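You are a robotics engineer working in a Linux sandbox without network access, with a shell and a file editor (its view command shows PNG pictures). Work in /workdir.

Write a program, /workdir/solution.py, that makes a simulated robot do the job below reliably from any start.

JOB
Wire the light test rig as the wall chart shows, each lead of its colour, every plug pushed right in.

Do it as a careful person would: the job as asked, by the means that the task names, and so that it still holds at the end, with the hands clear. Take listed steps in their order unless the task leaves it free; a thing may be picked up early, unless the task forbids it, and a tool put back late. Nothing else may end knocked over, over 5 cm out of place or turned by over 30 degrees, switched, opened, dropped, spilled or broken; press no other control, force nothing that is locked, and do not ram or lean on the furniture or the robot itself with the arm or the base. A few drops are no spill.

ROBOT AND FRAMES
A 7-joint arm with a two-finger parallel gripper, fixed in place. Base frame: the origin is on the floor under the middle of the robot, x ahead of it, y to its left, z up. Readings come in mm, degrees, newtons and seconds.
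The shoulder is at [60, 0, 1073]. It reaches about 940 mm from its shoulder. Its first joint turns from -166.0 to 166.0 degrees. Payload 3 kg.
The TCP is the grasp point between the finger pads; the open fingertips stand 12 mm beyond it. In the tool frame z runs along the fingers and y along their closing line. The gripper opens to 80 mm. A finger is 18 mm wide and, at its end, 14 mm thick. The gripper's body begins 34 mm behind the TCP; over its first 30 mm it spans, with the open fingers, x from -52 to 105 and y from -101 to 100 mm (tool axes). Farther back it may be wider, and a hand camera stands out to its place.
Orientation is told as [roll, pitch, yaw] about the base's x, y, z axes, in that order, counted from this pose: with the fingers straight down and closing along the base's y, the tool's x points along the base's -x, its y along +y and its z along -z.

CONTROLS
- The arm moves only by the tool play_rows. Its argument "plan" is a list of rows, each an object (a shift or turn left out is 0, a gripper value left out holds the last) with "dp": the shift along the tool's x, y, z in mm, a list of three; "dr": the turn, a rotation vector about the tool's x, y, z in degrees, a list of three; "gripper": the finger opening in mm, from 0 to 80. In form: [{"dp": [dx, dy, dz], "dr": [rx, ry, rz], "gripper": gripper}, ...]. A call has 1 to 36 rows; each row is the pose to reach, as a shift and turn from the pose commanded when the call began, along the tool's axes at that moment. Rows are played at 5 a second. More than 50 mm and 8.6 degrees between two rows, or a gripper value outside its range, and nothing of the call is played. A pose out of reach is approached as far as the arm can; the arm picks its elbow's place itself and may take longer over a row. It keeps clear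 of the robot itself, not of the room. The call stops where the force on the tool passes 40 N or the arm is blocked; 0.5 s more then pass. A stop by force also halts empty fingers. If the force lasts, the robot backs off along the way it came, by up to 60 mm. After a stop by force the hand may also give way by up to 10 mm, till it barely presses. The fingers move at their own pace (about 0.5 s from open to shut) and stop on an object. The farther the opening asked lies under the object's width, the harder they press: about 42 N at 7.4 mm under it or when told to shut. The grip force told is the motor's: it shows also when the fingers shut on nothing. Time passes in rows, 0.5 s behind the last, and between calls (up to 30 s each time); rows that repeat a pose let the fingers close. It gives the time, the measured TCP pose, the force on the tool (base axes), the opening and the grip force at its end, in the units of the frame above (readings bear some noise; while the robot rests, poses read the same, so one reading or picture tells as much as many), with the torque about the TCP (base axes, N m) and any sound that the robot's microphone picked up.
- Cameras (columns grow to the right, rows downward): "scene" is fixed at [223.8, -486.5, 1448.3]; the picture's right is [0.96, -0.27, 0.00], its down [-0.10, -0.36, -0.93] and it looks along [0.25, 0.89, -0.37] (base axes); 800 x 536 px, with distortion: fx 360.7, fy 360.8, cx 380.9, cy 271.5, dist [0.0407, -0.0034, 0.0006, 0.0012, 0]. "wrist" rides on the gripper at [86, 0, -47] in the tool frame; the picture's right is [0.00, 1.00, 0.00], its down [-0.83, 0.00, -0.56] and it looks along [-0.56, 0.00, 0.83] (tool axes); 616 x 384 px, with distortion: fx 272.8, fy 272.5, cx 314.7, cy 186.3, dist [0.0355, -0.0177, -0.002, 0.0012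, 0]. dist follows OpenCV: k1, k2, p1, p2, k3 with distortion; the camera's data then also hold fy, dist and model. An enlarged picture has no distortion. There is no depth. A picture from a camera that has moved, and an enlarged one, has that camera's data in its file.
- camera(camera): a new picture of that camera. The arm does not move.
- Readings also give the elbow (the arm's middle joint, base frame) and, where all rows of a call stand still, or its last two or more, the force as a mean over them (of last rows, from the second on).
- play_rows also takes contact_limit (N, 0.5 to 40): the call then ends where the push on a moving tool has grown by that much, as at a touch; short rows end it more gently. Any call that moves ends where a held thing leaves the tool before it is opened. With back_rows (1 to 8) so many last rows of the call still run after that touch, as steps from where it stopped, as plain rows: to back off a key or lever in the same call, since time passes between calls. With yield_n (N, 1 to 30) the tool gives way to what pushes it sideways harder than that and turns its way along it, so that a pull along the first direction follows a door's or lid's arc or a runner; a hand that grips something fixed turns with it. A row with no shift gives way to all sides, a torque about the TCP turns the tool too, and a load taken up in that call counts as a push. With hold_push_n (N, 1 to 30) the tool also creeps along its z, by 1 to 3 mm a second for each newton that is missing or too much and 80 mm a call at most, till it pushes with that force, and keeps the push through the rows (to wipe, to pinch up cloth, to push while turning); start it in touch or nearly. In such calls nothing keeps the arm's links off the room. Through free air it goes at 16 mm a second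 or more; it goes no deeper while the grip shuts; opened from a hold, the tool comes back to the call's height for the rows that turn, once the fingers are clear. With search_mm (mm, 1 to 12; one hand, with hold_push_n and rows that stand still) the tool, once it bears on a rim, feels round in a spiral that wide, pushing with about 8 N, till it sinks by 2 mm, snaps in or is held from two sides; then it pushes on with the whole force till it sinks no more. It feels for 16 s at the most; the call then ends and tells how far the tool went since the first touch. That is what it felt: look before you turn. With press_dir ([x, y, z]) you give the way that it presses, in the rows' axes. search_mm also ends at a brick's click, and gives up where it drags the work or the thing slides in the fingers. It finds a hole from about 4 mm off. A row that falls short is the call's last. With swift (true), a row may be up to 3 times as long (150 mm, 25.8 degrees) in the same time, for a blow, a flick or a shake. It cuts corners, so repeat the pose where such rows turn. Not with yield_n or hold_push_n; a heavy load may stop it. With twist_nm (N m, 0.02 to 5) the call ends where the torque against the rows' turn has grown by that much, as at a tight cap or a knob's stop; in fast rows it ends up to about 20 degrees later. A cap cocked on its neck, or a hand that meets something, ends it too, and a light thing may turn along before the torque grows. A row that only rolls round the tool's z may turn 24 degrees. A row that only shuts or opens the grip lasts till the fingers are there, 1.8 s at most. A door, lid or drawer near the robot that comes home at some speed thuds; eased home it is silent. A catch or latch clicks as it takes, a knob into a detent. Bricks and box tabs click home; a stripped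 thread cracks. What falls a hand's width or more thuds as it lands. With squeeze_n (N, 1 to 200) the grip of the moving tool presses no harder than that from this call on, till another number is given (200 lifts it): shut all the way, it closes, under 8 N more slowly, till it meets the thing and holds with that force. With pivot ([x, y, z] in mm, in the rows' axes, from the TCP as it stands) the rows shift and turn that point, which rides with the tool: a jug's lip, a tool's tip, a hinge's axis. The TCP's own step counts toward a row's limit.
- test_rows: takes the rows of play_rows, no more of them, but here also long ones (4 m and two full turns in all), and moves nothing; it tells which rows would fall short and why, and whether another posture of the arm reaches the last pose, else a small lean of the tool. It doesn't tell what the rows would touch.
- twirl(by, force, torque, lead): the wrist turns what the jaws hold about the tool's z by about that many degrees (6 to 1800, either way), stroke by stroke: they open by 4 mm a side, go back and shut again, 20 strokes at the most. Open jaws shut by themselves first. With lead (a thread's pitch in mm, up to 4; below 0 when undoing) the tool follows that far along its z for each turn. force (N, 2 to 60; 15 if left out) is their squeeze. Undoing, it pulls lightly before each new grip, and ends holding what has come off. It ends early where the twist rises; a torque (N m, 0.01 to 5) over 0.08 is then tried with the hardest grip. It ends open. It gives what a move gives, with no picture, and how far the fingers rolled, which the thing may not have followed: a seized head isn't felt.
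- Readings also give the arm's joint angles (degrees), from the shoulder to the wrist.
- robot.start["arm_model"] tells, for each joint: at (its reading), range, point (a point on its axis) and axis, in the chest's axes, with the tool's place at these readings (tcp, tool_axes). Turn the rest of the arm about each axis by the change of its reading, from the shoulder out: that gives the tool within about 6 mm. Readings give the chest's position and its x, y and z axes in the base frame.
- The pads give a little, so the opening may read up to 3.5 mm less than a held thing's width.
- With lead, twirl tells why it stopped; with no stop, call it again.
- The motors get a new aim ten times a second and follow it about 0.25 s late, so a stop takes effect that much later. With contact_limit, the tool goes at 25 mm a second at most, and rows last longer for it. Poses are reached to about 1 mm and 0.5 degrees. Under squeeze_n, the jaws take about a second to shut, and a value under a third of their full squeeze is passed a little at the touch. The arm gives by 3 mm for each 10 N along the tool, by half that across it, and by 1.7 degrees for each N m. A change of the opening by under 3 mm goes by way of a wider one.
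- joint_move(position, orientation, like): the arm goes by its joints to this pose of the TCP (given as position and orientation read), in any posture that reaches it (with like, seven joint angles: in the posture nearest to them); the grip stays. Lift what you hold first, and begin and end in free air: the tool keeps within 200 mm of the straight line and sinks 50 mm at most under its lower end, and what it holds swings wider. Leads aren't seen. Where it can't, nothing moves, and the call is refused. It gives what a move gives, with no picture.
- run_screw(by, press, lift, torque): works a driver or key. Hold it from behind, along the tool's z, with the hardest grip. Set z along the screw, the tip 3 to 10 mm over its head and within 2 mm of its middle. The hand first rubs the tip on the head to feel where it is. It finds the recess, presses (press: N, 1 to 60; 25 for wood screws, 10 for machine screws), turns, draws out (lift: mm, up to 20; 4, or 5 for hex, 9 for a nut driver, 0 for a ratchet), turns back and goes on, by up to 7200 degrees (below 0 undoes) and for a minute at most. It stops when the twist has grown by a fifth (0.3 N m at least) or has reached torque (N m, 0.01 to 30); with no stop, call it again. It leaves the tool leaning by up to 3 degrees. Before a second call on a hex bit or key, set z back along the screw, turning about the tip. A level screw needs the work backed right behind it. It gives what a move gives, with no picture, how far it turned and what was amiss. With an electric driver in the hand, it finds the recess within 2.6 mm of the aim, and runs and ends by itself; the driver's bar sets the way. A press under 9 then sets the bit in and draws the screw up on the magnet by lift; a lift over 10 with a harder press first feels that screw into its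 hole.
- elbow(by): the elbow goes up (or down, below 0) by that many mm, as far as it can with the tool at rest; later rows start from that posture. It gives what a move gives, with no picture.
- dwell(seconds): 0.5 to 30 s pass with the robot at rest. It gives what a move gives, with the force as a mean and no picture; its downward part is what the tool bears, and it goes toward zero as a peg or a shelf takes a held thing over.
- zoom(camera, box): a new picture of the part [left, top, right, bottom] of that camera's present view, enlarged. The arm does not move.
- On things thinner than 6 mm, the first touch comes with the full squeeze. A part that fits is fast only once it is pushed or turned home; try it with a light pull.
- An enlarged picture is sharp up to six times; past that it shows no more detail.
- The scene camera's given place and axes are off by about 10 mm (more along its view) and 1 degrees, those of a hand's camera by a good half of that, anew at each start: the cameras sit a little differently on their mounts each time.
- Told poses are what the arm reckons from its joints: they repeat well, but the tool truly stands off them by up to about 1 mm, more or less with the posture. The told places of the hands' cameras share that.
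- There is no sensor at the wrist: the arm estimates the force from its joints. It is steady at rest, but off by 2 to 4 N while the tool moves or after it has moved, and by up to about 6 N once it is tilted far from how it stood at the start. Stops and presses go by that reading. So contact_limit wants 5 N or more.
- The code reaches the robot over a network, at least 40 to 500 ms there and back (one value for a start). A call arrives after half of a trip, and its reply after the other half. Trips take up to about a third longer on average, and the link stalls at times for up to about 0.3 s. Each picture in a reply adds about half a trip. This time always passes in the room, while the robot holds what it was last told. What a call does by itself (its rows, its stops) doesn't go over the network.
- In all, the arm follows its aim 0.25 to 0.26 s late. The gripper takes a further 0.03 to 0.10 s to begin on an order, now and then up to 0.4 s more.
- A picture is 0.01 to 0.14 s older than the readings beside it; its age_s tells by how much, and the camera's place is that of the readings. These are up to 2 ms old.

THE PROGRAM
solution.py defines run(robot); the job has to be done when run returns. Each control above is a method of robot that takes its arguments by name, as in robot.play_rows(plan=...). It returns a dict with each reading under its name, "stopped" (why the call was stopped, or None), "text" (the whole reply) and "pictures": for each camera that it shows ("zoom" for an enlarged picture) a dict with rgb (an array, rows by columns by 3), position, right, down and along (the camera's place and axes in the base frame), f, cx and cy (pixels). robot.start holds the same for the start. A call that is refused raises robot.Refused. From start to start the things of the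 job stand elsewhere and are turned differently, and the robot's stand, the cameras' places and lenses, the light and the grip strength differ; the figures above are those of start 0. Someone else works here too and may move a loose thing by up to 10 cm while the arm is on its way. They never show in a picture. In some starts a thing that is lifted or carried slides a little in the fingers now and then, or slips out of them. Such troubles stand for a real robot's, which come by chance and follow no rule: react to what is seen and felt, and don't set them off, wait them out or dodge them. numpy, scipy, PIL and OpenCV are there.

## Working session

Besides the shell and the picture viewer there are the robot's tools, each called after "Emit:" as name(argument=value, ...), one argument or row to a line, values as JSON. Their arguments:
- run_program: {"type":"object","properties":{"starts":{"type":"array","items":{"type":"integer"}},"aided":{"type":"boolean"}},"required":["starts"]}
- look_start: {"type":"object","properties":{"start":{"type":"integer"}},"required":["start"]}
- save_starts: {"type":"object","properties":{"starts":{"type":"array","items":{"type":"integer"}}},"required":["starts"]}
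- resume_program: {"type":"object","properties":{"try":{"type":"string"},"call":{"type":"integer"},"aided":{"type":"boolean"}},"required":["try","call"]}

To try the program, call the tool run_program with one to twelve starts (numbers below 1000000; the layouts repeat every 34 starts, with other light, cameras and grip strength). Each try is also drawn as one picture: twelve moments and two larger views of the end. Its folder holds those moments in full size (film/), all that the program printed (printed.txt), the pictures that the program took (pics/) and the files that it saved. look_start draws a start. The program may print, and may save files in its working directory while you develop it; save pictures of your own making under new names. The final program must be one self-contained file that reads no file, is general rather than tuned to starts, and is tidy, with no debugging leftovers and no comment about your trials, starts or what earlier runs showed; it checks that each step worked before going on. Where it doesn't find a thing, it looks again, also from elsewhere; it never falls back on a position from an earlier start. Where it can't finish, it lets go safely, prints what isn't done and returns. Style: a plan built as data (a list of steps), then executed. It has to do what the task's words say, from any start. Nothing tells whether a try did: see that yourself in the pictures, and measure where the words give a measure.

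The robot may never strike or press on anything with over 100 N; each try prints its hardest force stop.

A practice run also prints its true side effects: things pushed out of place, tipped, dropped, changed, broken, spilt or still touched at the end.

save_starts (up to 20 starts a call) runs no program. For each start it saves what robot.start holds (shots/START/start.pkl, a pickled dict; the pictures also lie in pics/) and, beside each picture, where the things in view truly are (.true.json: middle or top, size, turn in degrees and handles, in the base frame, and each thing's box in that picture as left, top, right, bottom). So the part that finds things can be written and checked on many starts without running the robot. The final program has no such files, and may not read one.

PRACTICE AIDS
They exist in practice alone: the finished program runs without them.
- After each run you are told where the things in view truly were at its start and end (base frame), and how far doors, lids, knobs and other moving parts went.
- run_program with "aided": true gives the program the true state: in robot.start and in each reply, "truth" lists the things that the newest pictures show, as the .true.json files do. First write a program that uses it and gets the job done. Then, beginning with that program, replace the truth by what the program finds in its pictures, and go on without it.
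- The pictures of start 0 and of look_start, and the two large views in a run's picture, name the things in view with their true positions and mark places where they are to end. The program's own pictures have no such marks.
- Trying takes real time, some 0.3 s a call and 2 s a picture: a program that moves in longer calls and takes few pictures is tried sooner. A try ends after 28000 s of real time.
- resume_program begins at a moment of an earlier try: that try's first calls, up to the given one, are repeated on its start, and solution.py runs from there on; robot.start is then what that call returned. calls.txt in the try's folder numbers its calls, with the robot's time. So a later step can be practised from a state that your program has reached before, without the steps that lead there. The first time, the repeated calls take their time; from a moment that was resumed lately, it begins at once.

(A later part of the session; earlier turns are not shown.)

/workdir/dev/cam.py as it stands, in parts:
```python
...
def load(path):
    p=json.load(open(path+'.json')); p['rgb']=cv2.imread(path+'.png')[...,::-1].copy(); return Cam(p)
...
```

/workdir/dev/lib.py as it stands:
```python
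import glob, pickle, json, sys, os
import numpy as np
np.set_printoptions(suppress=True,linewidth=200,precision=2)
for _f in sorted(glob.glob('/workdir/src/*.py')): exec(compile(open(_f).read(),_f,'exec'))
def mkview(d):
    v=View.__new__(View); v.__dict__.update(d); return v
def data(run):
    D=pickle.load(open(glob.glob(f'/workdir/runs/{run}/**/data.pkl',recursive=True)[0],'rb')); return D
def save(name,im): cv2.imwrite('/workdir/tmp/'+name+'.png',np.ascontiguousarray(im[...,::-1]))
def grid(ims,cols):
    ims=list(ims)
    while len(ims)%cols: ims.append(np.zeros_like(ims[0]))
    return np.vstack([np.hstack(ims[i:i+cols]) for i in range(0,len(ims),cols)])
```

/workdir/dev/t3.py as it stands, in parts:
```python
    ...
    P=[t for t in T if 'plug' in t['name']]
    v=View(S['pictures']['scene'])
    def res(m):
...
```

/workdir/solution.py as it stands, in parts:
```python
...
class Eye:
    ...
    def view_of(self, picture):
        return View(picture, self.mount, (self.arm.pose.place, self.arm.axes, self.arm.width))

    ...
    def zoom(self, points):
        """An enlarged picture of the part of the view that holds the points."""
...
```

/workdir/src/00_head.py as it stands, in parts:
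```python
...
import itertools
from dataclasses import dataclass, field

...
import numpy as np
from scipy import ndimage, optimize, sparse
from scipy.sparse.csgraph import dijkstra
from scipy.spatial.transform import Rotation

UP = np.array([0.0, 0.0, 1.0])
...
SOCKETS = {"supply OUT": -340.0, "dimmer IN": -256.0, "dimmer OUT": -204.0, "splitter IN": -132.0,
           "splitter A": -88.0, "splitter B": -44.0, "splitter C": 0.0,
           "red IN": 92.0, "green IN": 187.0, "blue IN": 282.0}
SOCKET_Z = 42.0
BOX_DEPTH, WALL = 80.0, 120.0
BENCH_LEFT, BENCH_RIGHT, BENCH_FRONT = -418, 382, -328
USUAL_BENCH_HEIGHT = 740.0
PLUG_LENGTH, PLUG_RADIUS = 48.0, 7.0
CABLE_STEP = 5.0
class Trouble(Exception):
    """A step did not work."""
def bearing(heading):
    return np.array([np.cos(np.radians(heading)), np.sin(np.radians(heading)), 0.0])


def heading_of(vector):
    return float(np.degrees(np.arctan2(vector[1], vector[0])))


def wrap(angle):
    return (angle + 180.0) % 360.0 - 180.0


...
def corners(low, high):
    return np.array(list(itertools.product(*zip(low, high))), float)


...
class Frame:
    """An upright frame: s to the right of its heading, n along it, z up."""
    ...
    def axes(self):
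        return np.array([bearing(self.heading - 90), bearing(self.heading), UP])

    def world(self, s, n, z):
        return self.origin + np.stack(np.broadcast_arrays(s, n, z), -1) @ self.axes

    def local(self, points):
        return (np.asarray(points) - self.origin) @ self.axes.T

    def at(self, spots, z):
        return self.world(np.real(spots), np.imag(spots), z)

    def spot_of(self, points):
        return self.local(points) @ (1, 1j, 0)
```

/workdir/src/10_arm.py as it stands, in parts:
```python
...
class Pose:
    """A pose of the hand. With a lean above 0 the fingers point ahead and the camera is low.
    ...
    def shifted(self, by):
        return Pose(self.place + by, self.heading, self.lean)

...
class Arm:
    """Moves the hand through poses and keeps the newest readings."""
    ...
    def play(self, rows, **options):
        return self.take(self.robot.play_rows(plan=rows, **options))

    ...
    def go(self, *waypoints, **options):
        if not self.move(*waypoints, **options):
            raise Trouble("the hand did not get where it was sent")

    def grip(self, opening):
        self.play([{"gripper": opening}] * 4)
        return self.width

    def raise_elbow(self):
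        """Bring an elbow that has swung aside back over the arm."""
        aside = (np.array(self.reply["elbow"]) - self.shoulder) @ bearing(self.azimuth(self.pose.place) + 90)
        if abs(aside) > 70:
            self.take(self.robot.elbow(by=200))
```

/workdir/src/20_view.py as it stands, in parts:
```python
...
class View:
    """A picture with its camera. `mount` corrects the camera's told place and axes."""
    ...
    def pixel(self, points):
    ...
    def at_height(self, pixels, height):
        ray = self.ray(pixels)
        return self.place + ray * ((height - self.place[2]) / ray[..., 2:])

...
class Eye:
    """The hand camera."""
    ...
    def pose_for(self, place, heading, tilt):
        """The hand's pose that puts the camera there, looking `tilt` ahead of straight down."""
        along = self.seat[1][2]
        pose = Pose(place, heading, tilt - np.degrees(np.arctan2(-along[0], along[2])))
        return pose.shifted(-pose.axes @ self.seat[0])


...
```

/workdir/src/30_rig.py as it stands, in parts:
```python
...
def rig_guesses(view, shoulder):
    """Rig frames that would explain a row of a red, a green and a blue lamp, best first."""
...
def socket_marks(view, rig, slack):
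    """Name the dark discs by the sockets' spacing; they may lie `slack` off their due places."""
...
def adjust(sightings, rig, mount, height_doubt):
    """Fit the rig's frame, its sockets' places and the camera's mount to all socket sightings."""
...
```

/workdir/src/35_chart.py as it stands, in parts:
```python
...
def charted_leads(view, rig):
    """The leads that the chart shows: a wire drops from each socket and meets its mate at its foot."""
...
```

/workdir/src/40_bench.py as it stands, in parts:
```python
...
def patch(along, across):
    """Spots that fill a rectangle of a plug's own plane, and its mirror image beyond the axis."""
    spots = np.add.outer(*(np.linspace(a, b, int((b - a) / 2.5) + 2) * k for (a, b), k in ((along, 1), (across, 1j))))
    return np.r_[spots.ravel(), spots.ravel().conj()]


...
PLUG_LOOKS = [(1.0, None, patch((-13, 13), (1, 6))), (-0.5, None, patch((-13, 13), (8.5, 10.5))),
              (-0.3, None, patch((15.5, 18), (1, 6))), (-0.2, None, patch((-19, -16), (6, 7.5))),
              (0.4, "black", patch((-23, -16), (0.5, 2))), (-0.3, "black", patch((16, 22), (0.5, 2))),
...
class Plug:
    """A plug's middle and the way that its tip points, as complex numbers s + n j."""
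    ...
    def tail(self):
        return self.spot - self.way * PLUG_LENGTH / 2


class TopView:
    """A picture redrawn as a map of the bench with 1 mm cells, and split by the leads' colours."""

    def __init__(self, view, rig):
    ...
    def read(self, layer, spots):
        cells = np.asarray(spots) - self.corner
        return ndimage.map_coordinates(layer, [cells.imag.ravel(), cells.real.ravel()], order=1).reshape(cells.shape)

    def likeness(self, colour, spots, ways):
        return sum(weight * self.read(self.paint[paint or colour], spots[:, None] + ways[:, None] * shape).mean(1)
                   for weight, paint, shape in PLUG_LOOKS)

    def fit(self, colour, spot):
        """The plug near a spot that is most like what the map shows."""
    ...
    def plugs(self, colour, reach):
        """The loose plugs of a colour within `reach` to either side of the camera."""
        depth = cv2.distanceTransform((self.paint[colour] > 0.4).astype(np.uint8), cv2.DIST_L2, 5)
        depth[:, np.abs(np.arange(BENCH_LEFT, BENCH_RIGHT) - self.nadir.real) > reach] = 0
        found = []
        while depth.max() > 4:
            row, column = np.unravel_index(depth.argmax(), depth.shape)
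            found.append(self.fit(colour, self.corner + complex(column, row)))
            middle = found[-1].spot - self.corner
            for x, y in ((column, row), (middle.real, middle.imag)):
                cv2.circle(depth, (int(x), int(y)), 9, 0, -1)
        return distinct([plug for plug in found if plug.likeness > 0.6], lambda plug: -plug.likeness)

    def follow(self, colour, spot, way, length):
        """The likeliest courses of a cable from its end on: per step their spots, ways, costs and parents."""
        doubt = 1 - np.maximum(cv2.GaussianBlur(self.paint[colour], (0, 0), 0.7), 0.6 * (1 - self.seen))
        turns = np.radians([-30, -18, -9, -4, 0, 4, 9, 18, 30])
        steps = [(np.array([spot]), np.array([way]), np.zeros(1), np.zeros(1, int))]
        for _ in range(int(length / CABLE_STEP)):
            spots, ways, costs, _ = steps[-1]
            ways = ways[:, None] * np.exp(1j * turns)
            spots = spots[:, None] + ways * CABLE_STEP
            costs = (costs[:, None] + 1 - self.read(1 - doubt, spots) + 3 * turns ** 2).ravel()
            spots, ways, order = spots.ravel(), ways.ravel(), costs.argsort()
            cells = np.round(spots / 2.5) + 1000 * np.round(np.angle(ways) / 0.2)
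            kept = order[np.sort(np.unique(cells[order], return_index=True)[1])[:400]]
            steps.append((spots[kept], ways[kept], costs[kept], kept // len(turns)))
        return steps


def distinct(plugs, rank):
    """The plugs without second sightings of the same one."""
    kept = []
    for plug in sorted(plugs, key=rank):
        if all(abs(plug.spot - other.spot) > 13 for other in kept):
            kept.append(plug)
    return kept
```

```bash
cd /workdir; python - <<'E'
p='/workdir/src/40_bench.py'; s=open(p).read()
s=s.replace("(-0.2, None, patch((-19, -16), (6, 7.5)))","(-0.3, None, patch((-21, -17), (5.5, 7.5)))")
s=s.replace('''        return self.spot - self.way * PLUG_LENGTH / 2
''','''        return self.spot - self.way * PLUG_LENGTH / 2

    def overlaps(self, other):
        mine, theirs = (plug.spot + plug.way * np.arange(-12, 13, 3) for plug in (self, other))
        return np.abs(mine[:, None] - theirs).min() < 9
''')
s=s.replace('''        return distinct([plug for plug in found if plug.likeness > 0.6], lambda plug: -plug.likeness)
''','''        return found
''')
i=s.index('    def follow(')
s=s[:i]+'''    def follow(self, plug, length):
        """The likeliest courses of a plug's cable: for each step their spots, ways, costs and parents."""
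        cable = np.maximum(cv2.GaussianBlur(self.paint[plug.colour], (0, 0), 0.7), 0.6 * (1 - self.seen))
        turns = np.radians([-30, -18, -9, -4, 0, 4, 9, 18, 30])
        steps = [(np.array([plug.tail]), np.array([-plug.way]), np.zeros(1), np.zeros(1, int))]
        for _ in range(int(length / CABLE_STEP)):
            spots, ways, costs, _ = steps[-1]
            ways = ways[:, None] * np.exp(1j * turns)
            spots = spots[:, None] + ways * CABLE_STEP
            costs = (costs[:, None] + 1 - self.read(cable, spots) + 3 * turns ** 2).ravel()
            spots, ways, order = spots.ravel(), ways.ravel(), costs.argsort()
            cells = np.round(spots / 2.5) + 1000 * np.round(np.angle(ways) / 0.2)
            kept = order[np.sort(np.unique(cells[order], return_index=True)[1])[:400]]
            steps.append((spots[kept], ways[kept], costs[kept], kept // len(turns)))
        return steps

    def link_costs(self, plugs):
        """For each two plugs, how unlike one cable the best course between them is."""
        table = np.full((len(plugs), len(plugs)), 60.0)
        for i, plug in enumerate(plugs):
            for spots, ways, costs, _ in self.follow(plug, 400)[int(240 / CABLE_STEP):]:
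                for j, other in enumerate(plugs):
                    arrival = costs + np.abs(spots - other.tail) / 3 + 2 * np.abs(ways - other.way)
                    table[i, j] = min(table[i, j], arrival.min())
        return np.minimum(table, table.T)


class Survey:
    """The loose plugs on the bench and the room between the leads, from top views along it."""

    def __init__(self, tops):
        self.tops, self.plugs = tops, []
        sighted = [(plug.likeness - abs(plug.spot - top.nadir) / 2000, plug)
                   for top in tops for colour in COLOURS for plug in top.plugs(colour, 175)]
        for _, plug in sorted(sighted, key=lambda sighting: -sighting[0]):
            if plug.likeness > 0.85 and not any(plug.overlaps(other) for other in self.plugs):
                self.plugs.append(plug)
        columns = np.arange(BENCH_LEFT, BENCH_RIGHT)
        nearest = np.argmin([np.abs(columns - top.nadir.real) + 1000 * (1 - top.seen) for top in tops], 0)
        self.clutter = np.choose(nearest, [top.covered() for top in tops])
        for plug in self.plugs:
            ends = [plug.spot + plug.way * along - tops[0].corner for along in (-9, 9)]
            cv2.line(self.clutter, *((int(end.real), int(end.imag)) for end in ends), 4.0, 12)
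        self.room = cv2.distanceTransform((self.clutter == 0).astype(np.uint8), cv2.DIST_L2, 5)
        self.read = tops[0].read

    def top_over(self, spot):
        return min(self.tops, key=lambda top: abs(top.nadir - spot))


'''
s=s.replace('''    def likeness(self, colour''','''    def covered(self):
        """The cells under a lead. Black has to be deep, or shadows would count."""
        return np.max([self.paint[colour] > (0.75 if colour == "black" else 0.4) for colour in COLOURS], 0) \\
            .astype(np.float32)

    def likeness(self, colour''')
open(p,'w').write(s)
p='/workdir/src/00_head.py'; s=open(p).read()
s=s.replace('''    def spot_of(self, points):''','''    def heading_of(self, way):
        return self.heading + float(np.angle(way / 1j, deg=True))

    def way_of(self, heading):
        return 1j * np.exp(1j * np.radians(heading - self.heading))

    def spot_of(self, points):''')
s=s.replace("from dataclasses import dataclass, field","from dataclasses import dataclass, replace")
s=s.replace("from scipy import ndimage, optimize, sparse\nfrom scipy.sparse.csgraph import dijkstra\n","from scipy import ndimage, optimize\n")
open(p,'w').write(s)
E
cat > src/50_grasp.py <<'E'
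# ---------------------------------------------------------------- choosing grasps

FINGER_REACH, FINGER_WIDTH, FINGER_THICKNESS = 12.0, 18.0, 14.0
PLUGGING_LEAN = 16.0                  # keeps the hand off the bulbs and the camera off the bench
PLUGGING_ALONG = -6.0                 # the fingers hold the rear of the plug's body
WRIST_RANGE = (-108.0, 198.0)         # the hand's headings, counted from the arm's own direction


def lattice(low, high, pitch=14.0):
    return np.array(list(itertools.product(*(np.linspace(a, b, int((b - a) / pitch) + 2)
                                             for a, b in zip(low, high)))))


# The hand in tool axes: its body, the block on its front, the camera and the wrist.
HAND = np.vstack([lattice((-28, -101, -100), (28, 101, -34)), lattice((-52, -16, -77), (-29, 16, -43)),
                  lattice((30, -18, -75), (105, 18, -43)), lattice((-50, -50, -270), (50, 50, -100), 40)])
FINGER = np.vstack([corners((-9, 0, -10), (9, FINGER_THICKNESS, FINGER_REACH)), corners((-10, 0, -34), (10, 26, -25))])

# What stands about, in the rig frame: the boxes, the knob, the bulbs, the wall and what adjoins the bench.
FIXTURES = [((-378, 0, 0), (315, WALL, 77)), ((-250, 20, 0), (-210, 60, 90)), ((72, 20, 0), (302, 60, 142)),
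            ((-900, WALL, 0), (900, WALL + 200, 900)), ((BENCH_RIGHT + 6, -500, 0), (900, WALL, 100))]


@dataclass
class Grasp:
    """How the hand is put on a plug. Facing 1 has the camera over the cable, -1 over the tip."""
    plug: Plug
    facing: int
    lean: float
    along: float
    aside: float = 0.0
    skew: float = 0.0
    gap: float = 6.0
    lift: float = 0.7
    cost: float = 0.0

    @property
    def opening(self):
        skew = np.radians(abs(self.skew))
        return 2 * PLUG_RADIUS / np.cos(skew) + FINGER_WIDTH * np.tan(skew) + 2 * (self.gap + abs(self.aside))

    @property
    def rise(self):
        """The TCP's height over the plug's axis."""
        lean = np.radians(abs(self.lean))
        return FINGER_REACH * np.cos(lean) + FINGER_WIDTH / 2 * np.sin(lean) + self.lift - PLUG_RADIUS

    @property
    def way(self):
        return self.plug.way * self.facing * np.exp(1j * np.radians(self.skew))

    @property
    def spot(self):
        return self.plug.spot + self.plug.way * self.along + 1j * self.way * self.aside

    def holding(self, plug):
        """The same hold once the fingers have lined the plug up, with the plug somewhere else."""
        return replace(self, plug=plug, aside=0.0, skew=0.0, gap=5.0)


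def natural_swing(plug, goal, anchor):
    """The turn that points a plug at the boxes without ever pointing it back along its own lead."""
    direct = np.angle(1j / plug.way, deg=True)
    now, then = plug.spot - anchor, goal - anchor
    swing = np.angle(then / now, deg=True) + np.angle(1j / then, deg=True) - np.angle(plug.way / now, deg=True)
    return float(direct if abs(direct) < 100 else swing)


class Planner:
    """Finds grasps and resting places that the wrist can reach and that leave the hand clear."""

    def __init__(self, arm, rig, survey, seated):
        self.arm, self.rig, self.survey = arm, rig, survey
        self.blocks = np.array(FIXTURES + [((s - 8, -42, 30), (s + 8, 0, 51)) for s in seated], float)

    def pose(self, grasp):
        """The hand's pose for a grasp, with the heading as the wrist would wind to it."""
        place = self.rig.at(grasp.spot, PLUG_RADIUS + grasp.rise)
        middle = self.arm.azimuth(place) + np.mean(WRIST_RANGE)
        return Pose(place, middle + wrap(self.rig.heading_of(grasp.way) - middle), grasp.lean)

    def feasible(self, grasp, spare=0.0):
        pose = self.pose(grasp)
        if not WRIST_RANGE[0] + spare <= pose.heading - self.arm.azimuth(pose.place) <= WRIST_RANGE[1] - spare:
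            return False
        finger = FINGER + (0, grasp.opening / 2, 0)
        points = self.rig.local(pose.place + np.vstack([HAND, finger, finger * (1, -1, 1)]) @ pose.axes.T)[:, None]
        outside = np.maximum(self.blocks[:, 0] - points, points - self.blocks[:, 1])
        return outside.max(-1).min() > 4

    def in_the_way(self, grasp):
        """The area of other things that the fingers would land on or sweep up."""
        reach = grasp.opening / 2 + FINGER_THICKNESS + 1
        spots = grasp.spot + grasp.way * np.add.outer(np.arange(-10, 12, 1.5), 1j * np.arange(-reach, reach, 1.5))
        own = (spots - grasp.plug.spot) / grasp.plug.way
        others = (np.abs(own.imag) > PLUG_RADIUS + 3) | (np.abs(own.real) > PLUG_LENGTH / 2 + 4)
        return 1.5 ** 2 * self.survey.read(self.survey.clutter, spots[others]).sum()

    def best(self, grasps, extra):
        """The cheapest feasible one of some grasps, or None."""
        rated = [replace(grasp, cost=extra(grasp) + (abs(grasp.skew) + abs(grasp.aside)) / 30 + (6 - grasp.gap) / 20)
                 for grasp in grasps if grasp.opening <= 80]
        return next((grasp for grasp in sorted(rated, key=lambda grasp: grasp.cost) if self.feasible(grasp)), None)

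    def for_plugging(self, plug, swing, curl_cost):
        def extra(grasp):
            curls = abs(self.rig.heading - self.pose(grasp).heading - swing) > 180
            return self.in_the_way(grasp) / 15 + curl_cost * curls

        return self.best((Grasp(plug, 1, PLUGGING_LEAN, PLUGGING_ALONG, aside, skew, gap) for aside, skew, gap in
                          itertools.product((0, -8, 8, -16, 16), (0, -10, 10, -20, 20), (6, 3.5))), extra)

    def for_shifting(self, plug, swing, high):
        """A grasp to lay a plug somewhere handier. A high one passes over cables that lie beside it."""
        def extra(grasp):
            pose = self.pose(grasp)
            end = pose.heading + swing - self.arm.azimuth(pose.place)
            short = max(WRIST_RANGE[0] - end, end - WRIST_RANGE[1], 0)
            crowding = self.in_the_way(grasp) / (100 if grasp.lift > 4 else 15)
            return crowding + grasp.lift / 8 + abs(grasp.along) / 30 + max(short - 75, 0) / 20

        return self.best((Grasp(plug, facing, 0.0, along, aside, skew, 5.0, lift)
                          for facing, along, aside, skew, lift in
                          itertools.product((1, -1), (0, -7, 7, -14, 14), (0, -14, 14, -27, 27),
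                                            (0, -15, 15, -30, 30), (4.3,) if high else (1.0, 4.3))), extra)

    def resting_place(self, grasp, heading, swing, goal, anchor):
        """Where to lay a held plug so that it can be taken up for plugging; `swing` is its turn to come."""
        options = []
        spots = np.add.outer(np.arange(BENCH_LEFT + 60, BENCH_RIGHT - 110, 15.0),
                             1j * np.arange(BENCH_FRONT + 60, -90, 15.0)).ravel()
        costs = np.maximum(40 - self.survey.read(self.survey.room, spots), 0) / 12 \
            + np.abs(spots - grasp.plug.spot) / 200 + np.abs(spots - goal) / 400 \
            + np.maximum(np.abs(spots - anchor) - 240, 0) / 25 + np.maximum(70 - np.abs(spots - anchor), 0) / 25
        for left in np.arange(0, abs(swing) + 15, 15.0) * np.sign(swing):
            options += [(cost + abs(abs(left) - 45) / 120, spot, left) for cost, spot in zip(costs, spots)]
        for _, spot, left in sorted(options, key=lambda option: option[0]):
            laid = grasp.holding(Plug(grasp.plug.colour, spot, 1j * np.exp(-1j * np.radians(left))))
            if abs(self.pose(laid).heading - heading - (swing - left)) < 90 and self.feasible(laid) \
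                    and self.feasible(Grasp(laid.plug, 1, PLUGGING_LEAN, PLUGGING_ALONG), 20):
                return laid
        return None


E
cat > src/60_job.py <<'E'
# ---------------------------------------------------------------- the job

SEATED_OUT = 12.5                     # how far a seated plug's middle stands before the boxes
CARRY_Z, CLEAR_Z = 115.0, 165.0
SHIFT_COST, STUCK_COST = 1.5, 8.0
ATTEMPTS = 8

# Places of the hand camera in the rig frame, with its turn from the rig's heading and its tilt.
SOCKET_LOOKS = [(120, -170, 215, 0, 44), (-130, -170, 215, 0, 44), (-290, -170, 215, -40, 42),
                (-100, -150, 225, -40, 25), (170, -150, 225, 40, 25), (-60, -150, 215, 40, 42)]
CHART_LOOKS = [(-40, -190, 330, 0, 66), (0, -210, 290, 0, 74), (-90, -220, 340, 0, 64)]
BENCH_LOOKS = [(-260, -175, 345, 0, 8), (-20, -175, 345, 0, 8), (220, -175, 345, 0, 8)]


class Crowded(Trouble):
    """Something lies under or between the fingers."""


@dataclass
class Move:
    """One plug's way toward its socket. The anchor is where its cable ends."""
    cost: float
    socket: str
    anchor: complex
    swing: float
    grasp: Grasp = None
    plugs_in: bool = False


class Wiring:
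    def __init__(self, robot):
        self.robot, self.arm = robot, Arm(robot)
        self.eye = Eye(self.arm)
        self.rig = self.survey = self.held = None
        self.sockets, self.sightings, self.seated, self.known_pairs = dict(SOCKETS), [], {}, []

    # ---- looking

    def look_from(self, s, n, z, turn, tilt):
        self.arm.go(self.eye.pose_for(self.rig.world(s, n, z), self.rig.heading + turn, tilt), opening=80)
        self.arm.raise_elbow()
        return self.eye.look()

    def room_views(self):
        yield from (View(picture) for picture in self.robot.start["pictures"].values())
        for azimuth in (70, 25, -20, -65):
            place = self.arm.shoulder + 380 * bearing(azimuth) + 80 * UP
            self.arm.go(self.eye.pose_for(place, azimuth, 45))
            yield self.eye.look()
            yield View(self.robot.camera(camera="scene")["pictures"]["scene"])

    def find_rig(self):
        for view in self.room_views():
            for self.rig in rig_guesses(view, self.arm.shoulder)[:1]:
                closer = rig_guesses(self.look_from(SOCKETS["green IN"], -230, 340, 0, 40), self.arm.shoulder)
                if closer:
                    self.rig = replace(closer[0], heading=wrap(closer[0].heading))
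                    return
        raise Trouble("the rig is not to be seen")

    def fit_rig(self, height, doubt):
        level = replace(self.rig, origin=np.r_[self.rig.origin[:2], height])
        self.rig, self.sockets, self.eye.mount, misfit = adjust(self.sightings, level, self.eye.mount, doubt)
        return misfit

    def find_sockets(self):
        for look in SOCKET_LOOKS * 2:
            view = self.look_from(*look)
            marks = socket_marks(view, self.rig, 25 if self.sightings else 60)
            if len(marks) >= 4:
                self.sightings.append((view, marks))
                misfit = self.fit_rig(USUAL_BENCH_HEIGHT, 5)
                if misfit > 1:
                    self.sightings.clear()
                if len(self.sightings) == len(SOCKET_LOOKS):
                    return
        if len(self.sightings) < 3:
            raise Trouble("the sockets are not to be made out")

    def read_chart(self):
        for look in CHART_LOOKS:
            leads = charted_leads(self.look_from(*look), self.rig)
            if leads:
                return sorted(leads, key=lambda lead: SOCKETS[lead.sockets[1]])
        raise Trouble("the chart is not to be read")

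    def look_over_bench(self, aside=0.0):
        near = self.rig.spot_of(self.arm.pose.place).real
        looks = BENCH_LOOKS if near < BENCH_LOOKS[1][0] else BENCH_LOOKS[::-1]
        self.survey = Survey([TopView(self.look_from(s + aside, *rest), self.rig) for s, *rest in looks])

    def feel_bench(self):
        """Touch a free spot of the bench: its height settles those of the plugs and the sockets."""
        self.look_over_bench()
        spots = np.add.outer(np.arange(-250, 200, 10.0), 1j * np.arange(BENCH_FRONT + 35, -100, 10.0)).ravel()
        spot = spots[np.argmax(np.minimum(self.survey.read(self.survey.room, spots), 70) - np.abs(spots + 150j) / 20)]
        touch = Pose(self.rig.at(spot, FINGER_REACH), self.rig.heading)
        self.arm.go(touch.shifted(100 * UP), touch.shifted(10 * UP), opening=20)
        reached = self.arm.move(touch.shifted(-8 * UP), step=1.2, contact_limit=6)
        height = self.arm.pose.place[2] - FINGER_REACH
        self.arm.go(touch.shifted(CARRY_Z * UP))
        if reached or abs(height - self.rig.origin[2]) > 6:
            raise Trouble("the bench was not felt where it was seen")
        self.fit_rig(height, 0.1)

    # ---- choosing

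    def seat_of(self, socket):
        return complex(self.sockets[socket], -SEATED_OUT)

    def loose_ends(self, lead):
        """The lead's plugs that lie on the bench."""
        loose = [plug for plug in self.survey.plugs if plug.colour == lead.colour]
        kin = [other for other in self.leads if other.colour == lead.colour]
        due = sum(socket not in self.seated for other in kin for socket in other.sockets)
        loose, taken = loose[:due], [socket for socket in lead.sockets if socket in self.seated]
        if due <= 2 - len(taken) or not loose:
            return loose
        top = self.survey.top_over(np.mean([plug.spot for plug in loose] + [self.seat_of(lead.sockets[0])]))
        ends = [top.seated_plug(lead.colour, self.seat_of(socket)) for socket in taken] + loose
        pairs = likeliest_pairs(ends, top.link_costs(ends), self.known_pairs)
        self.known_pairs = pairs
        if taken:
            return [second for first, second in pairs if first is ends[0]]
        return min(pairs, key=lambda pair: pair[0].spot.real + pair[1].spot.real, default=[])

    def planner(self):
        return Planner(self.arm, self.rig, self.survey, [self.sockets[socket] for socket in self.seated])

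    def rate(self, lead, plug, socket, anchor, crowded=False):
        """The cheapest move that brings a plug into, or nearer to, a socket."""
        planner, swing = self.planner(), natural_swing(plug, self.seat_of(socket) - 40j, anchor)
        span = abs(self.sockets[lead.sockets[1]] - self.sockets[lead.sockets[0]])
        grasp = None if crowded else planner.for_plugging(plug, swing, span / 90)
        if grasp and grasp.cost < SHIFT_COST:
            return Move(grasp.cost, socket, anchor, swing, grasp, True)
        grasp = planner.for_shifting(plug, swing, crowded)
        return Move(SHIFT_COST + grasp.cost if grasp else STUCK_COST, socket, anchor, swing, grasp)

    def choose_move(self, lead, crowded):
        ends = self.loose_ends(lead)
        free = [socket for socket in lead.sockets if socket not in self.seated]
        if len(ends) < len(free):
            raise Trouble("a plug is not to be seen")
        tails = {socket: self.seat_of(socket) - 0.5j * PLUG_LENGTH for socket in lead.sockets}
        if len(free) == 1:
            anchor, = (tails[socket] for socket in lead.sockets if socket in self.seated)
            return self.rate(lead, ends[0], free[0], anchor, crowded)
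        options = []
        for (plug, mate), (socket, other) in itertools.product(*map(itertools.permutations, (ends, free))):
            move = self.rate(lead, plug, socket, mate.tail, crowded)
            stretch = abs(mate.tail - tails[socket])
            later = 0.6 if stretch > 350 else self.rate(lead, mate, other, tails[socket]).cost
            options.append((move.cost + 0.8 * later + stretch / 2000, move))
        return min(options, key=lambda option: option[0])[1]

    # ---- handling

    def rise(self):
        """Take the hand up from whatever it is near."""
        _, n, z = self.rig.local(self.arm.pose.place)
        if z < CLEAR_Z:
            back = -self.rig.axes[1] * np.clip(n + 50, 0, 30)
            self.arm.go(self.arm.pose.shifted(back + 45 * UP), self.arm.pose.shifted(back + (CLEAR_Z - z) * UP))

    def pick(self, grasp):
        planner, plug = self.planner(), grasp.plug
        camera = self.rig.at(plug.spot - 50 * grasp.way, 205)
        self.arm.go(self.eye.pose_for(camera, planner.pose(grasp).heading, 34), opening=grasp.opening)
        seen = TopView(self.eye.look(), self.rig).fit(plug.colour, plug.spot)
        if seen.likeness < 0.85 or abs(seen.spot - plug.spot) > 6 or abs(seen.way - plug.way) > 0.25:
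            raise Trouble("the plug no longer lies where it was seen")
        grasp = replace(grasp, plug=seen)
        pose = planner.pose(grasp)
        self.arm.go(pose.shifted(CARRY_Z * UP), pose.shifted(22 * UP), step=30)
        self.arm.move(pose, step=3, contact_limit=7)
        if self.arm.pose.place[2] > pose.place[2] + 1.8:
            raise Crowded("a finger came down on something")
        width = self.arm.grip(0)
        if not 11 < width < 14.2:
            self.arm.grip(grasp.opening)
            raise Crowded("the fingers did not close on the plug alone")
        self.held = grasp

    def carry(self, goal):
        """Lift the held plug, turn it over the open bench and bring it over a pose."""
        start = self.arm.pose
        here, there = (self.rig.spot_of(pose.place) for pose in (start, goal))
        middle = complex((here + there).real / 2, min((here + there).imag / 2, -160))
        self.arm.go(start.shifted(35 * UP), step=15)
        self.arm.go(Pose(self.rig.at(here, CARRY_Z), start.heading, start.lean),
                    Pose(self.rig.at(middle, CARRY_Z), start.heading + 0.7 * (goal.heading - start.heading), goal.lean),
                    Pose(self.rig.at(there, CARRY_Z), goal.heading, goal.lean), step=25)
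        if self.arm.width < 11:
            raise Trouble("the plug slipped in the fingers")

    def lay_down(self, move):
        planner, grasp = self.planner(), self.held
        swing = move.swing - (self.arm.pose.heading - planner.pose(grasp).heading) - grasp.skew
        laid = planner.resting_place(grasp, self.arm.pose.heading, swing, self.seat_of(move.socket), move.anchor)
        pose = planner.pose(laid or grasp)
        self.carry(pose)
        self.arm.go(pose.shifted(20 * UP), step=25)
        self.arm.move(pose.shifted(0.5 * UP), step=3, contact_limit=7)
        self.let_go()

    def let_go(self):
        self.arm.grip(2 * PLUG_RADIUS + 10)
        self.held = None
        self.rise()

    def insert(self, socket):
        grasp, inward = self.held, self.rig.axes[1]
        home = Pose(self.rig.at(self.seat_of(socket) + 1j * grasp.along, SOCKET_Z + grasp.rise),
                    self.rig.heading, grasp.lean)
        self.carry(home.shifted(-60 * inward))
        self.arm.go(home.shifted(-40 * inward + 10 * UP), home.shifted(-21 * inward), step=20)
        self.arm.move(home.shifted(2 * inward), step=2.5, contact_limit=6)
        reply = self.arm.play([{}] * 10, hold_push_n=20, search_mm=5, press_dir=(self.arm.axes.T @ inward).tolist())
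        short = (home.place - self.arm.pose.place) @ inward
        if short > 4:
            self.arm.go(home.shifted(-45 * inward), step=10)
            raise Trouble("the plug did not go in")
        self.let_go()

    def plug_in(self, lead):
        """Put one more of the lead's plugs into its socket."""
        trouble = None
        for attempt in range(ATTEMPTS):
            move = None
            try:
                self.look_over_bench(aside=(0, 45, -45)[attempt % 3] if trouble else 0)
                move = self.choose_move(lead, isinstance(trouble, Crowded))
                if not move.grasp:
                    raise Trouble("the hand has no room at the plug")
                self.pick(move.grasp)
                if move.plugs_in:
                    self.insert(move.socket)
                    self.seated[move.socket] = lead
                    return
                self.lay_down(move)
                trouble = None
            except Trouble as error:
                trouble = error
                print(f"{lead}: {error}; trying again")
                self.recover(move)
        raise Trouble(trouble or "the plug does not lie so that it can be plugged in")

    def recover(self, move):
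        if self.held and self.arm.width > 2:
            try:
                return self.lay_down(move)
            except Trouble:
                pass
        self.let_go() if self.held else self.rise()


def run(robot):
    job = Wiring(robot)
    job.find_rig()
    job.find_sockets()
    job.leads = job.read_chart()
    job.feel_bench()
    for lead in job.leads:
        try:
            job.plug_in(lead)
            job.plug_in(lead)
        except Trouble as error:
            print("not done", lead, error)
    job.look_over_bench()
    return job
E
python - <<'E'
p='/workdir/src/40_bench.py'; s=open(p).read()
s=s.replace('''    def covered(self):''','''    def seated_plug(self, colour, spot):
        """A plug in a socket, as it shows on this map."""
        tail = self.view.pixel(self.rig.at(spot - 0.5j * PLUG_LENGTH, SOCKET_Z))
        tail = self.rig.spot_of(self.view.at_height(tail, self.rig.origin[2] + PLUG_RADIUS))
        return Plug(colour, tail + 0.5j * PLUG_LENGTH, 1j)

    def covered(self):''')
s=s.replace('''class Survey:''','''def likeliest_pairs(plugs, link_costs, known_pairs):
    """Pair plugs of one colour by their cables' courses, by lying side by side and by lying as before."""
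    def cost(i, j):
        a, b = plugs[i], plugs[j]
        across = (b.spot - a.spot) / a.way
        side_by_side = abs(a.way - b.way) < 0.3 and abs(across.real) < 12 and 35 < abs(across.imag) < 70
        as_before = any(abs(a.spot - c.spot) + abs(b.spot - d.spot) < 40
                        for pair in known_pairs for c, d in (pair, pair[::-1]))
        return link_costs[i, j] - 8 * side_by_side - 12 * as_before

    pairings = {tuple(sorted(tuple(sorted(pair)) for pair in zip(order[::2], order[1::2])))
                for order in itertools.permutations(range(len(plugs)))}
    best = min(pairings, key=lambda pairing: sum(cost(i, j) for i, j in pairing))
    return [(plugs[i], plugs[j]) for i, j in best if cost(i, j) < 35]


class Survey:''')
open(p,'w').write(s)
E
cat > dev/t9.py <<'E'
exec(open('dev/lib.py').read())
import time
class R: pass
for r in sorted(glob.glob('runs/00[67]_start*')):
    D=data(r[5:]); rig=Frame(*D['rig']); st=r.split('start')[1]
    rb=R(); rb.start=pickle.load(open(f'shots/{st}/start.pkl','rb'))
    job=Wiring(rb); job.rig=rig
    job.leads=sorted(charted_leads(mkview(data('007_start0')['views'][4]),Frame(*data('007_start0')['rig'])),key=lambda l:SOCKETS[l.sockets[1]])
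    t0=time.time(); job.survey=Survey([TopView(mkview(v),rig) for v in D['views'][:3]]); t1=time.time()
    print(st,len(job.survey.plugs),[round(float(p.likeness),2) for p in job.survey.plugs][-3:],round(t1-t0,1))
    for lead in job.leads:
        if lead is job.leads[1]: continue
        t0=time.time(); m=job.choose_move(lead,False); g=m.grasp
        print('   ',lead.colour,[np.round(p.spot) for p in job.loose_ends(lead)] if lead.colour=='black' else '',m.socket,m.plugs_in,round(m.cost,2),round(m.swing),g and (np.round(g.plug.spot),g.facing,g.along,g.aside,g.skew,g.gap,g.lift),round(time.time()-t0,1))
E
python dev/t9.py | sed 's/np.complex128//g'
```

```text
1 10 [1.43, 1.35, 1.34] 0.3
    black [(-346-243j), (-295-241j)] dimmer IN True 0.0 -181 ((-346-243j), 1, -6.0, 0, 0, 6, 0.7) 0.3
    red  splitter C True 0.0 -209 ((-54-161j), 1, -6.0, 0, 0, 6, 0.7) 0.0
    green  green IN True 0.0 -172 ((115-159j), 1, -6.0, 0, 0, 6, 0.7) 0.1
    blue  blue IN True 0.0 -160 ((224-195j), 1, -6.0, 0, 0, 6, 0.7) 0.1
4 10 [1.38, 1.39, 1.38] 0.3
    black [(-309-251j), (-258-258j)] dimmer IN True 0.0 -172 ((-309-251j), 1, -6.0, 0, 0, 6, 0.7) 0.3
    red  red IN True 0.0 -192 ((-16-263j), 1, -6.0, 0, 0, 6, 0.7) 0.0
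    green  green IN True 0.36 -185 ((41-165j), 1, -6.0, 0, 0, 6, 0.7) 0.1
    blue  blue IN True 0.0 -161 ((225-185j), 1, -6.0, 0, 0, 6, 0.7) 0.1
0 11 [1.36, 1.37, 0.99] 0.3
    black [(-299-199j), (-349-191j)] dimmer IN True 0.0 -171 ((-349-191j), 1, -6.0, 0, 0, 6, 0.7) 0.3
    red  red IN False 2.8 151 ((-97-187j), -1, 0, 0, 0, 5.0, 4.3) 0.1
    green  green IN True 0.27 -192 ((127-132j), 1, -6.0, -8, 0, 6, 0.7) 0.2
    blue  blue IN False 1.97 -156 ((240-103j), -1, 7, 0, 0, 5.0, 1.0) 0.4
12 10 [1.39, 1.33, 1.34] 0.3
    black [(-292-154j), (-241-163j)] dimmer IN True 0.0 -170 ((-292-154j), 1, -6.0, 0, 0, 6, 0.7) 0.3
    red  red IN True 0.27 -162 ((-48-131j), 1, -6.0, 8, 0, 6, 0.7) 0.0
    green  green IN True 0.67 -204 ((118-161j), 1, -6.0, 0, -20, 6, 0.7) 0.2
    blue  splitter B True 0.33 -179 ((257-172j), 1, -6.0, 0, -10, 6, 0.7) 0.3
15 10 [1.39, 1.34, 1.27] 0.3
    black [(-308-222j), (-260-205j)] dimmer IN True 0.0 -199 ((-308-222j), 1, -6.0, 0, 0, 6, 0.7) 0.3
    red  red IN False 1.91 154 ((-75-141j), -1, 7, 0, 0, 5.0, 1.0) 0.1
    green  green IN True 0.0 -207 ((92-222j), 1, -6.0, 0, 0, 6, 0.7) 0.1
    blue  splitter B True 0.0 -144 ((241-246j), 1, -6.0, 0, 0, 6, 0.7) 0.1
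16 10 [1.33, 1.29, 1.29] 0.3
    black [(-283-168j), (-241-139j)] dimmer IN True 0.0 -213 ((-283-168j), 1, -6.0, 0, 0, 6, 0.7) 0.3
    red  splitter C True 0.0 -195 ((-117-219j), 1, -6.0, 0, 0, 6, 0.7) 0.0
    green  green IN True 0.0 -168 ((123-270j), 1, -6.0, 0, 0, 6, 0.7) 0.1
    blue  blue IN False 2.21 142 ((248-125j), -1, 14, 0, 0, 5.0, 1.0) 0.2
2 10 [1.43, 1.42, 1.45] 0.3
    black [(-323-200j), (-278-225j)] dimmer IN True 0.0 -151 ((-323-200j), 1, -6.0, 0, 0, 6, 0.7) 0.3
    red  splitter C True 0.26 -201 ((-30-186j), 1, -6.0, 0, 0, 3.5, 0.7) 0.0
    green  splitter A True 0.33 -169 ((141-130j), 1, -6.0, 0, -10, 6, 0.7) 0.2
    blue  splitter B False 2.14 -211 ((289-253j), -1, 0, 14, 0, 5.0, 1.0) 0.4
23 11 [1.42, 1.42, 0.85] 0.3
    black [(-343-235j), (-294-269j)] dimmer IN True 0.0 -156 ((-343-235j), 1, -6.0, 0, 0, 6, 0.7) 0.3
    red  red IN True 0.0 -180 ((-108-289j), 1, -6.0, 0, 0, 6, 0.7) 0.0
    green  green IN True 0.0 -183 ((40-281j), 1, -6.0, 0, 0, 6, 0.7) 0.1
    blue  splitter B True 0.93 -212 ((177-226j), 1, -6.0, -8, -20, 6, 0.7) 0.2
26 10 [1.42, 1.44, 1.42] 0.3
    black [(-314-290j), (-366-290j)] dimmer IN True 0.0 -180 ((-366-290j), 1, -6.0, 0, 0, 6, 0.7) 0.3
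    red  red IN True 1.36 147 ((-99-173j), 1, -6.0, 0, -10, 6, 0.7) 0.1
    green  green IN False 1.68 144 ((111-132j), -1, 0, 0, 0, 5.0, 1.0) 0.3
    blue  splitter B False 2.38 -201 ((295-263j), -1, -7, 14, 0, 5.0, 1.0) 0.4
33 11 [1.37, 1.3, 1.08] 0.3
    black [(-299-132j), (-247-136j)] dimmer IN True 0.27 -175 ((-299-132j), 1, -6.0, 8, 0, 6, 0.7) 0.3
    red  red IN True 0.0 -174 ((-72-139j), 1, -6.0, 0, 0, 6, 0.7) 0.0
    green  green IN True 0.0 -166 ((107-161j), 1, -6.0, 0, 0, 6, 0.7) 0.1
    blue  blue IN True 0.33 -186 ((206-194j), 1, -6.0, 0, -10, 6, 0.7) 0.1
6 10 [1.42, 1.37, 1.36] 0.3
    black [(-291-169j), (-247-141j)] dimmer IN True 0.0 -212 ((-291-169j), 1, -6.0, 0, 0, 6, 0.7) 0.3
    red  red IN True 0.0 -148 ((-72-228j), 1, -6.0, 0, 0, 6, 0.7) 0.0
    green  green IN True 0.0 -174 ((124-184j), 1, -6.0, 0, 0, 6, 0.7) 0.1
    blue  splitter B True 0.0 -157 ((267-130j), 1, -6.0, 0, 0, 6, 0.7) 0.2
7 11 [1.39, 1.34, 1.02] 0.3
    black [(-366-191j), (-314-191j)] dimmer IN False 2.14 -178 ((-366-191j), 1, 14, 0, 0, 5.0, 1.0) 0.5
    red  red IN True 0.0 -190 ((-131-281j), 1, -6.0, 0, 0, 6, 0.7) 0.0
    green  green IN True 0.0 -145 ((84-231j), 1, -6.0, 0, 0, 6, 0.7) 0.1
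    blue  splitter B False 2.14 -213 ((289-165j), -1, 0, 14, 0, 5.0, 1.0) 0.4
```

```bash
cd /workdir; cat > dev/debug.py <<'E'


import pickle, functools, time, traceback
_run=run; LOG=open('log.txt','w'); REC=dict(views=[],events=[]); CTX=dict(job=None,stack=[])
def log(*a):
    print(*a,file=LOG); LOG.flush()
def _c(z): return f"({z.real:.0f},{z.imag:.0f})"
def _plug(p): return f"{p.colour}{_c(p.spot)}@{np.angle(p.way/1j,deg=True):.0f}"
def _truth(job,truth):
    out=[]
    for t in truth or []:
        if 'plug' in t['name']:
            s,n,z=job.rig.local(t['centre']); out.append((t['name'].split()[0],round(s,1),round(n,1),round(z,1),round(wrap(t['yaw']+90-job.rig.heading)),t.get('tilt')))
    return out
class Spy:
    def __init__(s,robot): s.r=robot; s.start=robot.start; s.Refused=robot.Refused; s.k=0; s.truth=None
    def __getattr__(s,name):
        def call(**kw):
            r=getattr(s.r,name)(**kw); s.k+=1; job=CTX['job']
            if 'truth' in r and r.get('pictures'): s.truth=r['truth']
            if name not in('camera','zoom') and job and job.rig:
                p=job.rig.local(r['position']); opts={k:v for k,v in kw.items() if k not in('plan','press_dir')}
                f=np.array(r.get('mean force',r['ft_force']))@job.rig.axes.T
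                extra={k:v for k,v in r.items() if k in('heard','the tool went since the first touch')}
                log(f"   #{s.k} t{r['clock']:.0f} {'/'.join(CTX['stack'][1:])} {name[:4]}{len(kw.get('plan',[]))} {opts or ''} at {p[0]:.1f},{p[1]:.1f},{p[2]:.1f} w{r['gripper_width']:.1f} f{np.round(f)} q{np.round(r['joint angles']).astype(int)}",r['stopped'] or '',extra or '')
                if kw.get('hold_push_n'): log('      TEXT',r['text'].replace('\n',' | '))
            return r
        return call
def traced(cls,name,after=None,before=None):
    f=getattr(cls,name)
    @functools.wraps(f)
    def g(self,*a,**k):
        CTX['job']=self; CTX['stack'].append(name)
        try:
            if before: before(self,*a)
            r=f(self,*a,**k)
            if after: after(self,r,*a)
            return r
        except Trouble as e:
            log('TROUBLE in',name,e); raise
        finally: CTX['stack'].pop()
    setattr(cls,name,g)
_vo=Eye.view_of
def _view_of(self,picture):
    v=_vo(self,picture); job=CTX['job']
    if picture.get('rgb') is not self.lens['rgb']:
        d=dict(v.__dict__); d['rgb']=cv2.imencode('.png',v.rgb)[1]
        REC['views'].append(dict(view=d,stack=list(CTX['stack']),k=job.robot.k,rig=job.rig and (job.rig.origin,job.rig.heading),seated=list(job.seated),sockets=dict(job.sockets),truth=job.robot.truth,held=job.held and {**job.held.__dict__,'plug':job.held.plug.__dict__}))
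    return v
Eye.view_of=_view_of
def a_survey(job,r,*a): log(f"SURVEY v{len(REC['views'])-1}",*[_plug(p)+f":{p.likeness:.2f}" for p in sorted(job.survey.plugs,key=lambda p:p.spot.real)])
def a_move(job,m,lead,*a):
    g=m.grasp; log('MOVE',m.socket,'PLUG' if m.plugs_in else 'SHIFT',f"cost {m.cost:.2f} swing {m.swing:.0f}",g and (_plug(g.plug),g.facing,g.along,g.aside,g.skew,g.gap,g.lift))
for n in ('find_rig','find_sockets','read_chart','plug_in','pick','carry','lay_down','let_go','insert','recover','rise','inspect','tug','check_seat','check_hold'):
    if hasattr(Wiring,n): traced(Wiring,n)
traced(Wiring,'feel_bench',lambda job,r:log('RIG',job.rig,job.eye.mount.round(2)))
traced(Wiring,'look_over_bench',a_survey); traced(Wiring,'choose_move',a_move)
EXTRA
def run(robot):
    try: _run(Spy(robot))
    except Exception: log(traceback.format_exc()); print(traceback.format_exc())
    finally:
        job=CTX['job']; REC['rig']=(job.rig.origin,job.rig.heading); REC['sockets']=job.sockets
        pickle.dump(REC,open('rec.pkl','wb'))
E
cat > dev/extra1.py <<'E'
_mv=Arm.move
def _move(self,*w,**k):
    job=CTX['job']
    if CTX['stack'][-1:]==['insert'] and k.get('contact_limit'):
        job.eye.view_of(job.robot.zoom(camera='wrist',box=[234,284,394,384])['pictures']['zoom'])
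        tcp=job.rig.local(self.pose.place)
        log('   HELD',[(t,np.round(np.array(t[1:4])-tcp,1)) for t in _truth(job,job.robot.truth) if np.linalg.norm(np.array(t[1:4])-tcp)<25],'due',-job.held.along,-job.held.rise)
    return _mv(self,*w,**k)
Arm.move=_move
_run0=_run
def _run(robot):
    job=_run0(robot); CTX['stack']+=['x','final']
    for look in [(-260,-140,230,0,30),(-40,-140,230,0,30),(190,-140,230,0,30),(-200,-60,260,90,25),(40,-60,260,90,25),(280,-60,260,90,25)]: job.look_from(*look)
    job.look_from(*BENCH_LOOKS[1])
E
cat > dev/build.sh <<'E'
#!/bin/bash
cd /workdir
if [ "$1" = clean ]; then cat src/*.py > solution.py; else
(cat src/*.py; python - "$1" <<'P'
import sys
print(open('dev/debug.py').read().replace('EXTRA',open(sys.argv[1]).read() if sys.argv[1] else ''))
P
) > solution.py; fi
python -m py_compile solution.py && wc -l solution.py
E
chmod +x dev/build.sh; dev/build.sh dev/extra1.py
```

```text
1063 solution.py
```

Emit:
run_program(
  starts=[4,1],
  aided=true,
)

```text
start 4: the program ran to its end; ended at 525 s after 256 calls; force stops 0; side effects: none; picture: runs/008_start4/film.png
truly, at the start (base frame, mm): black test lead middle [226.0, 580.0, 743.0]; black barrel plug middle [134.0, 543.0, 747.0], turned 127.0 degrees; black barrel plug middle [165.0, 501.0, 747.0], turned 127.0 degrees; black test lead middle [342.0, 533.0, 743.0]; black barrel plug middle [255.0, 486.0, 747.0], turned 134.0 degrees; black barrel plug middle [291.0, 448.0, 747.0], turned 134.0 degrees; green test lead middle [555.0, 392.0, 743.0]; green barrel plug middle [442.0, 357.0, 747.0], turned 141.0 degrees; green barrel plug middle [482.0, 325.0, 747.0], turned 141.0 degrees; blue test lead middle [674.0, 245.0, 743.0]; blue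 barrel plug middle [558.0, 212.0, 747.0], turned 118.0 degrees; blue barrel plug middle [582.0, 166.0, 747.0], turned 118.0 degrees; red test lead middle [416.0, 416.0, 743.0]; red barrel plug middle [333.0, 328.0, 747.0], turned 149.0 degrees; red barrel plug middle [377.0, 302.0, 747.0], turned 149.0 degrees
truly, at the end (base frame, mm): black test lead middle [246.0, 635.0, 763.0]; black barrel plug middle [340.0, 672.0, 782.0], turned -44.0 degrees; black barrel plug middle [280.0, 732.0, 782.0], turned -45.0 degrees; black test lead middle [338.0, 543.0, 762.0]; black barrel plug middle [427.0, 585.0, 782.0], turned -45.0 degrees; black barrel plug middle [376.0, 636.0, 782.0], turned -45.0 degrees; green test lead middle [511.0, 418.0, 768.0]; green barrel plug middle [653.0, 359.0, 782.0], turned -45.0 degrees; green barrel plug middle [458.0, 554.0, 782.0], turned -45.0 degrees; blue test lead middle [546.0, 348.0, 758.0]; blue barrel plug middle [720.0, 292.0, 782.0], turned -45.0 degrees; blue barrel plug middle [489.0, 522.0, 783.0], turned -43.0 degrees; red test lead middle [525.0, 376.0, 782.0]; red barrel plug middle [586.0, 427.0, 782.0], turned -45.0 degrees; red barrel plug middle [520.0, 491.0, 783.0], turned 134.0 degrees
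truly, parts that move: door lever turns from 0 (shut) to 40 (open) degrees: -0 at the start, -0 to -0 on the way, -0 at the end

start 1: the program ran to its end; ended at 524 s after 253 calls; force stops 0; side effects: none; picture: runs/008_start1/film.png
truly, at the start (base frame, mm): black test lead middle [633.0, 404.0, 743.0]; black barrel plug middle [536.0, 426.0, 747.0], turned 92.0 degrees; black barrel plug middle [538.0, 375.0, 747.0], turned 92.0 degrees; black test lead middle [719.0, 250.0, 743.0]; black barrel plug middle [648.0, 320.0, 747.0], turned 62.0 degrees; black barrel plug middle [624.0, 274.0, 747.0], turned 60.0 degrees; green test lead middle [721.0, -43.0, 743.0]; green barrel plug middle [620.0, -35.0, 747.0], turned 85.0 degrees; green barrel plug middle [616.0, -87.0, 747.0], turned 85.0 degrees; blue test lead middle [689.0, -205.0, 743.0]; blue barrel plug middle [584.0, -144.0, 747.0], turned 72.0 degrees; blue barrel plug middle [569.0, -194.0, 747.0], turned 72.0 degrees; red test lead middle [724.0, 117.0, 743.0]; red barrel plug middle [618.0, 134.0, 747.0], turned 121.0 degrees; red barrel plug middle [645.0, 90.0, 747.0], turned 121.0 degrees
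truly, at the end (base frame, mm): black test lead middle [683.0, 300.0, 759.0]; black barrel plug middle [638.0, 150.0, 749.0], turned 155.0 degrees; black barrel plug middle [764.0, 419.0, 782.0], turned 93.0 degrees; black test lead middle [672.0, 247.0, 763.0]; black barrel plug middle [766.0, 212.0, 782.0], turned -91.0 degrees; black barrel plug middle [765.0, 284.0, 783.0], turned -89.0 degrees; green test lead middle [717.0, 25.0, 756.0]; green barrel plug middle [766.0, -107.0, 782.0], turned -90.0 degrees; green barrel plug middle [766.0, 168.0, 782.0], turned -90.0 degrees; blue test lead middle [684.0, -35.0, 760.0]; blue barrel plug middle [766.0, -202.0, 782.0], turned -90.0 degrees; blue barrel plug middle [765.0, 123.0, 782.0], turned -88.0 degrees; red test lead middle [731.0, 83.0, 768.0]; red barrel plug middle [766.0, 80.0, 782.0], turned -90.0 degrees; red barrel plug middle [766.0, -12.0, 782.0], turned -90.0 degrees
truly, parts that move: door lever turns from 0 (shut) to 40 (open) degrees: -0 at the start, -0 to -0 on the way, -0 at the end
```

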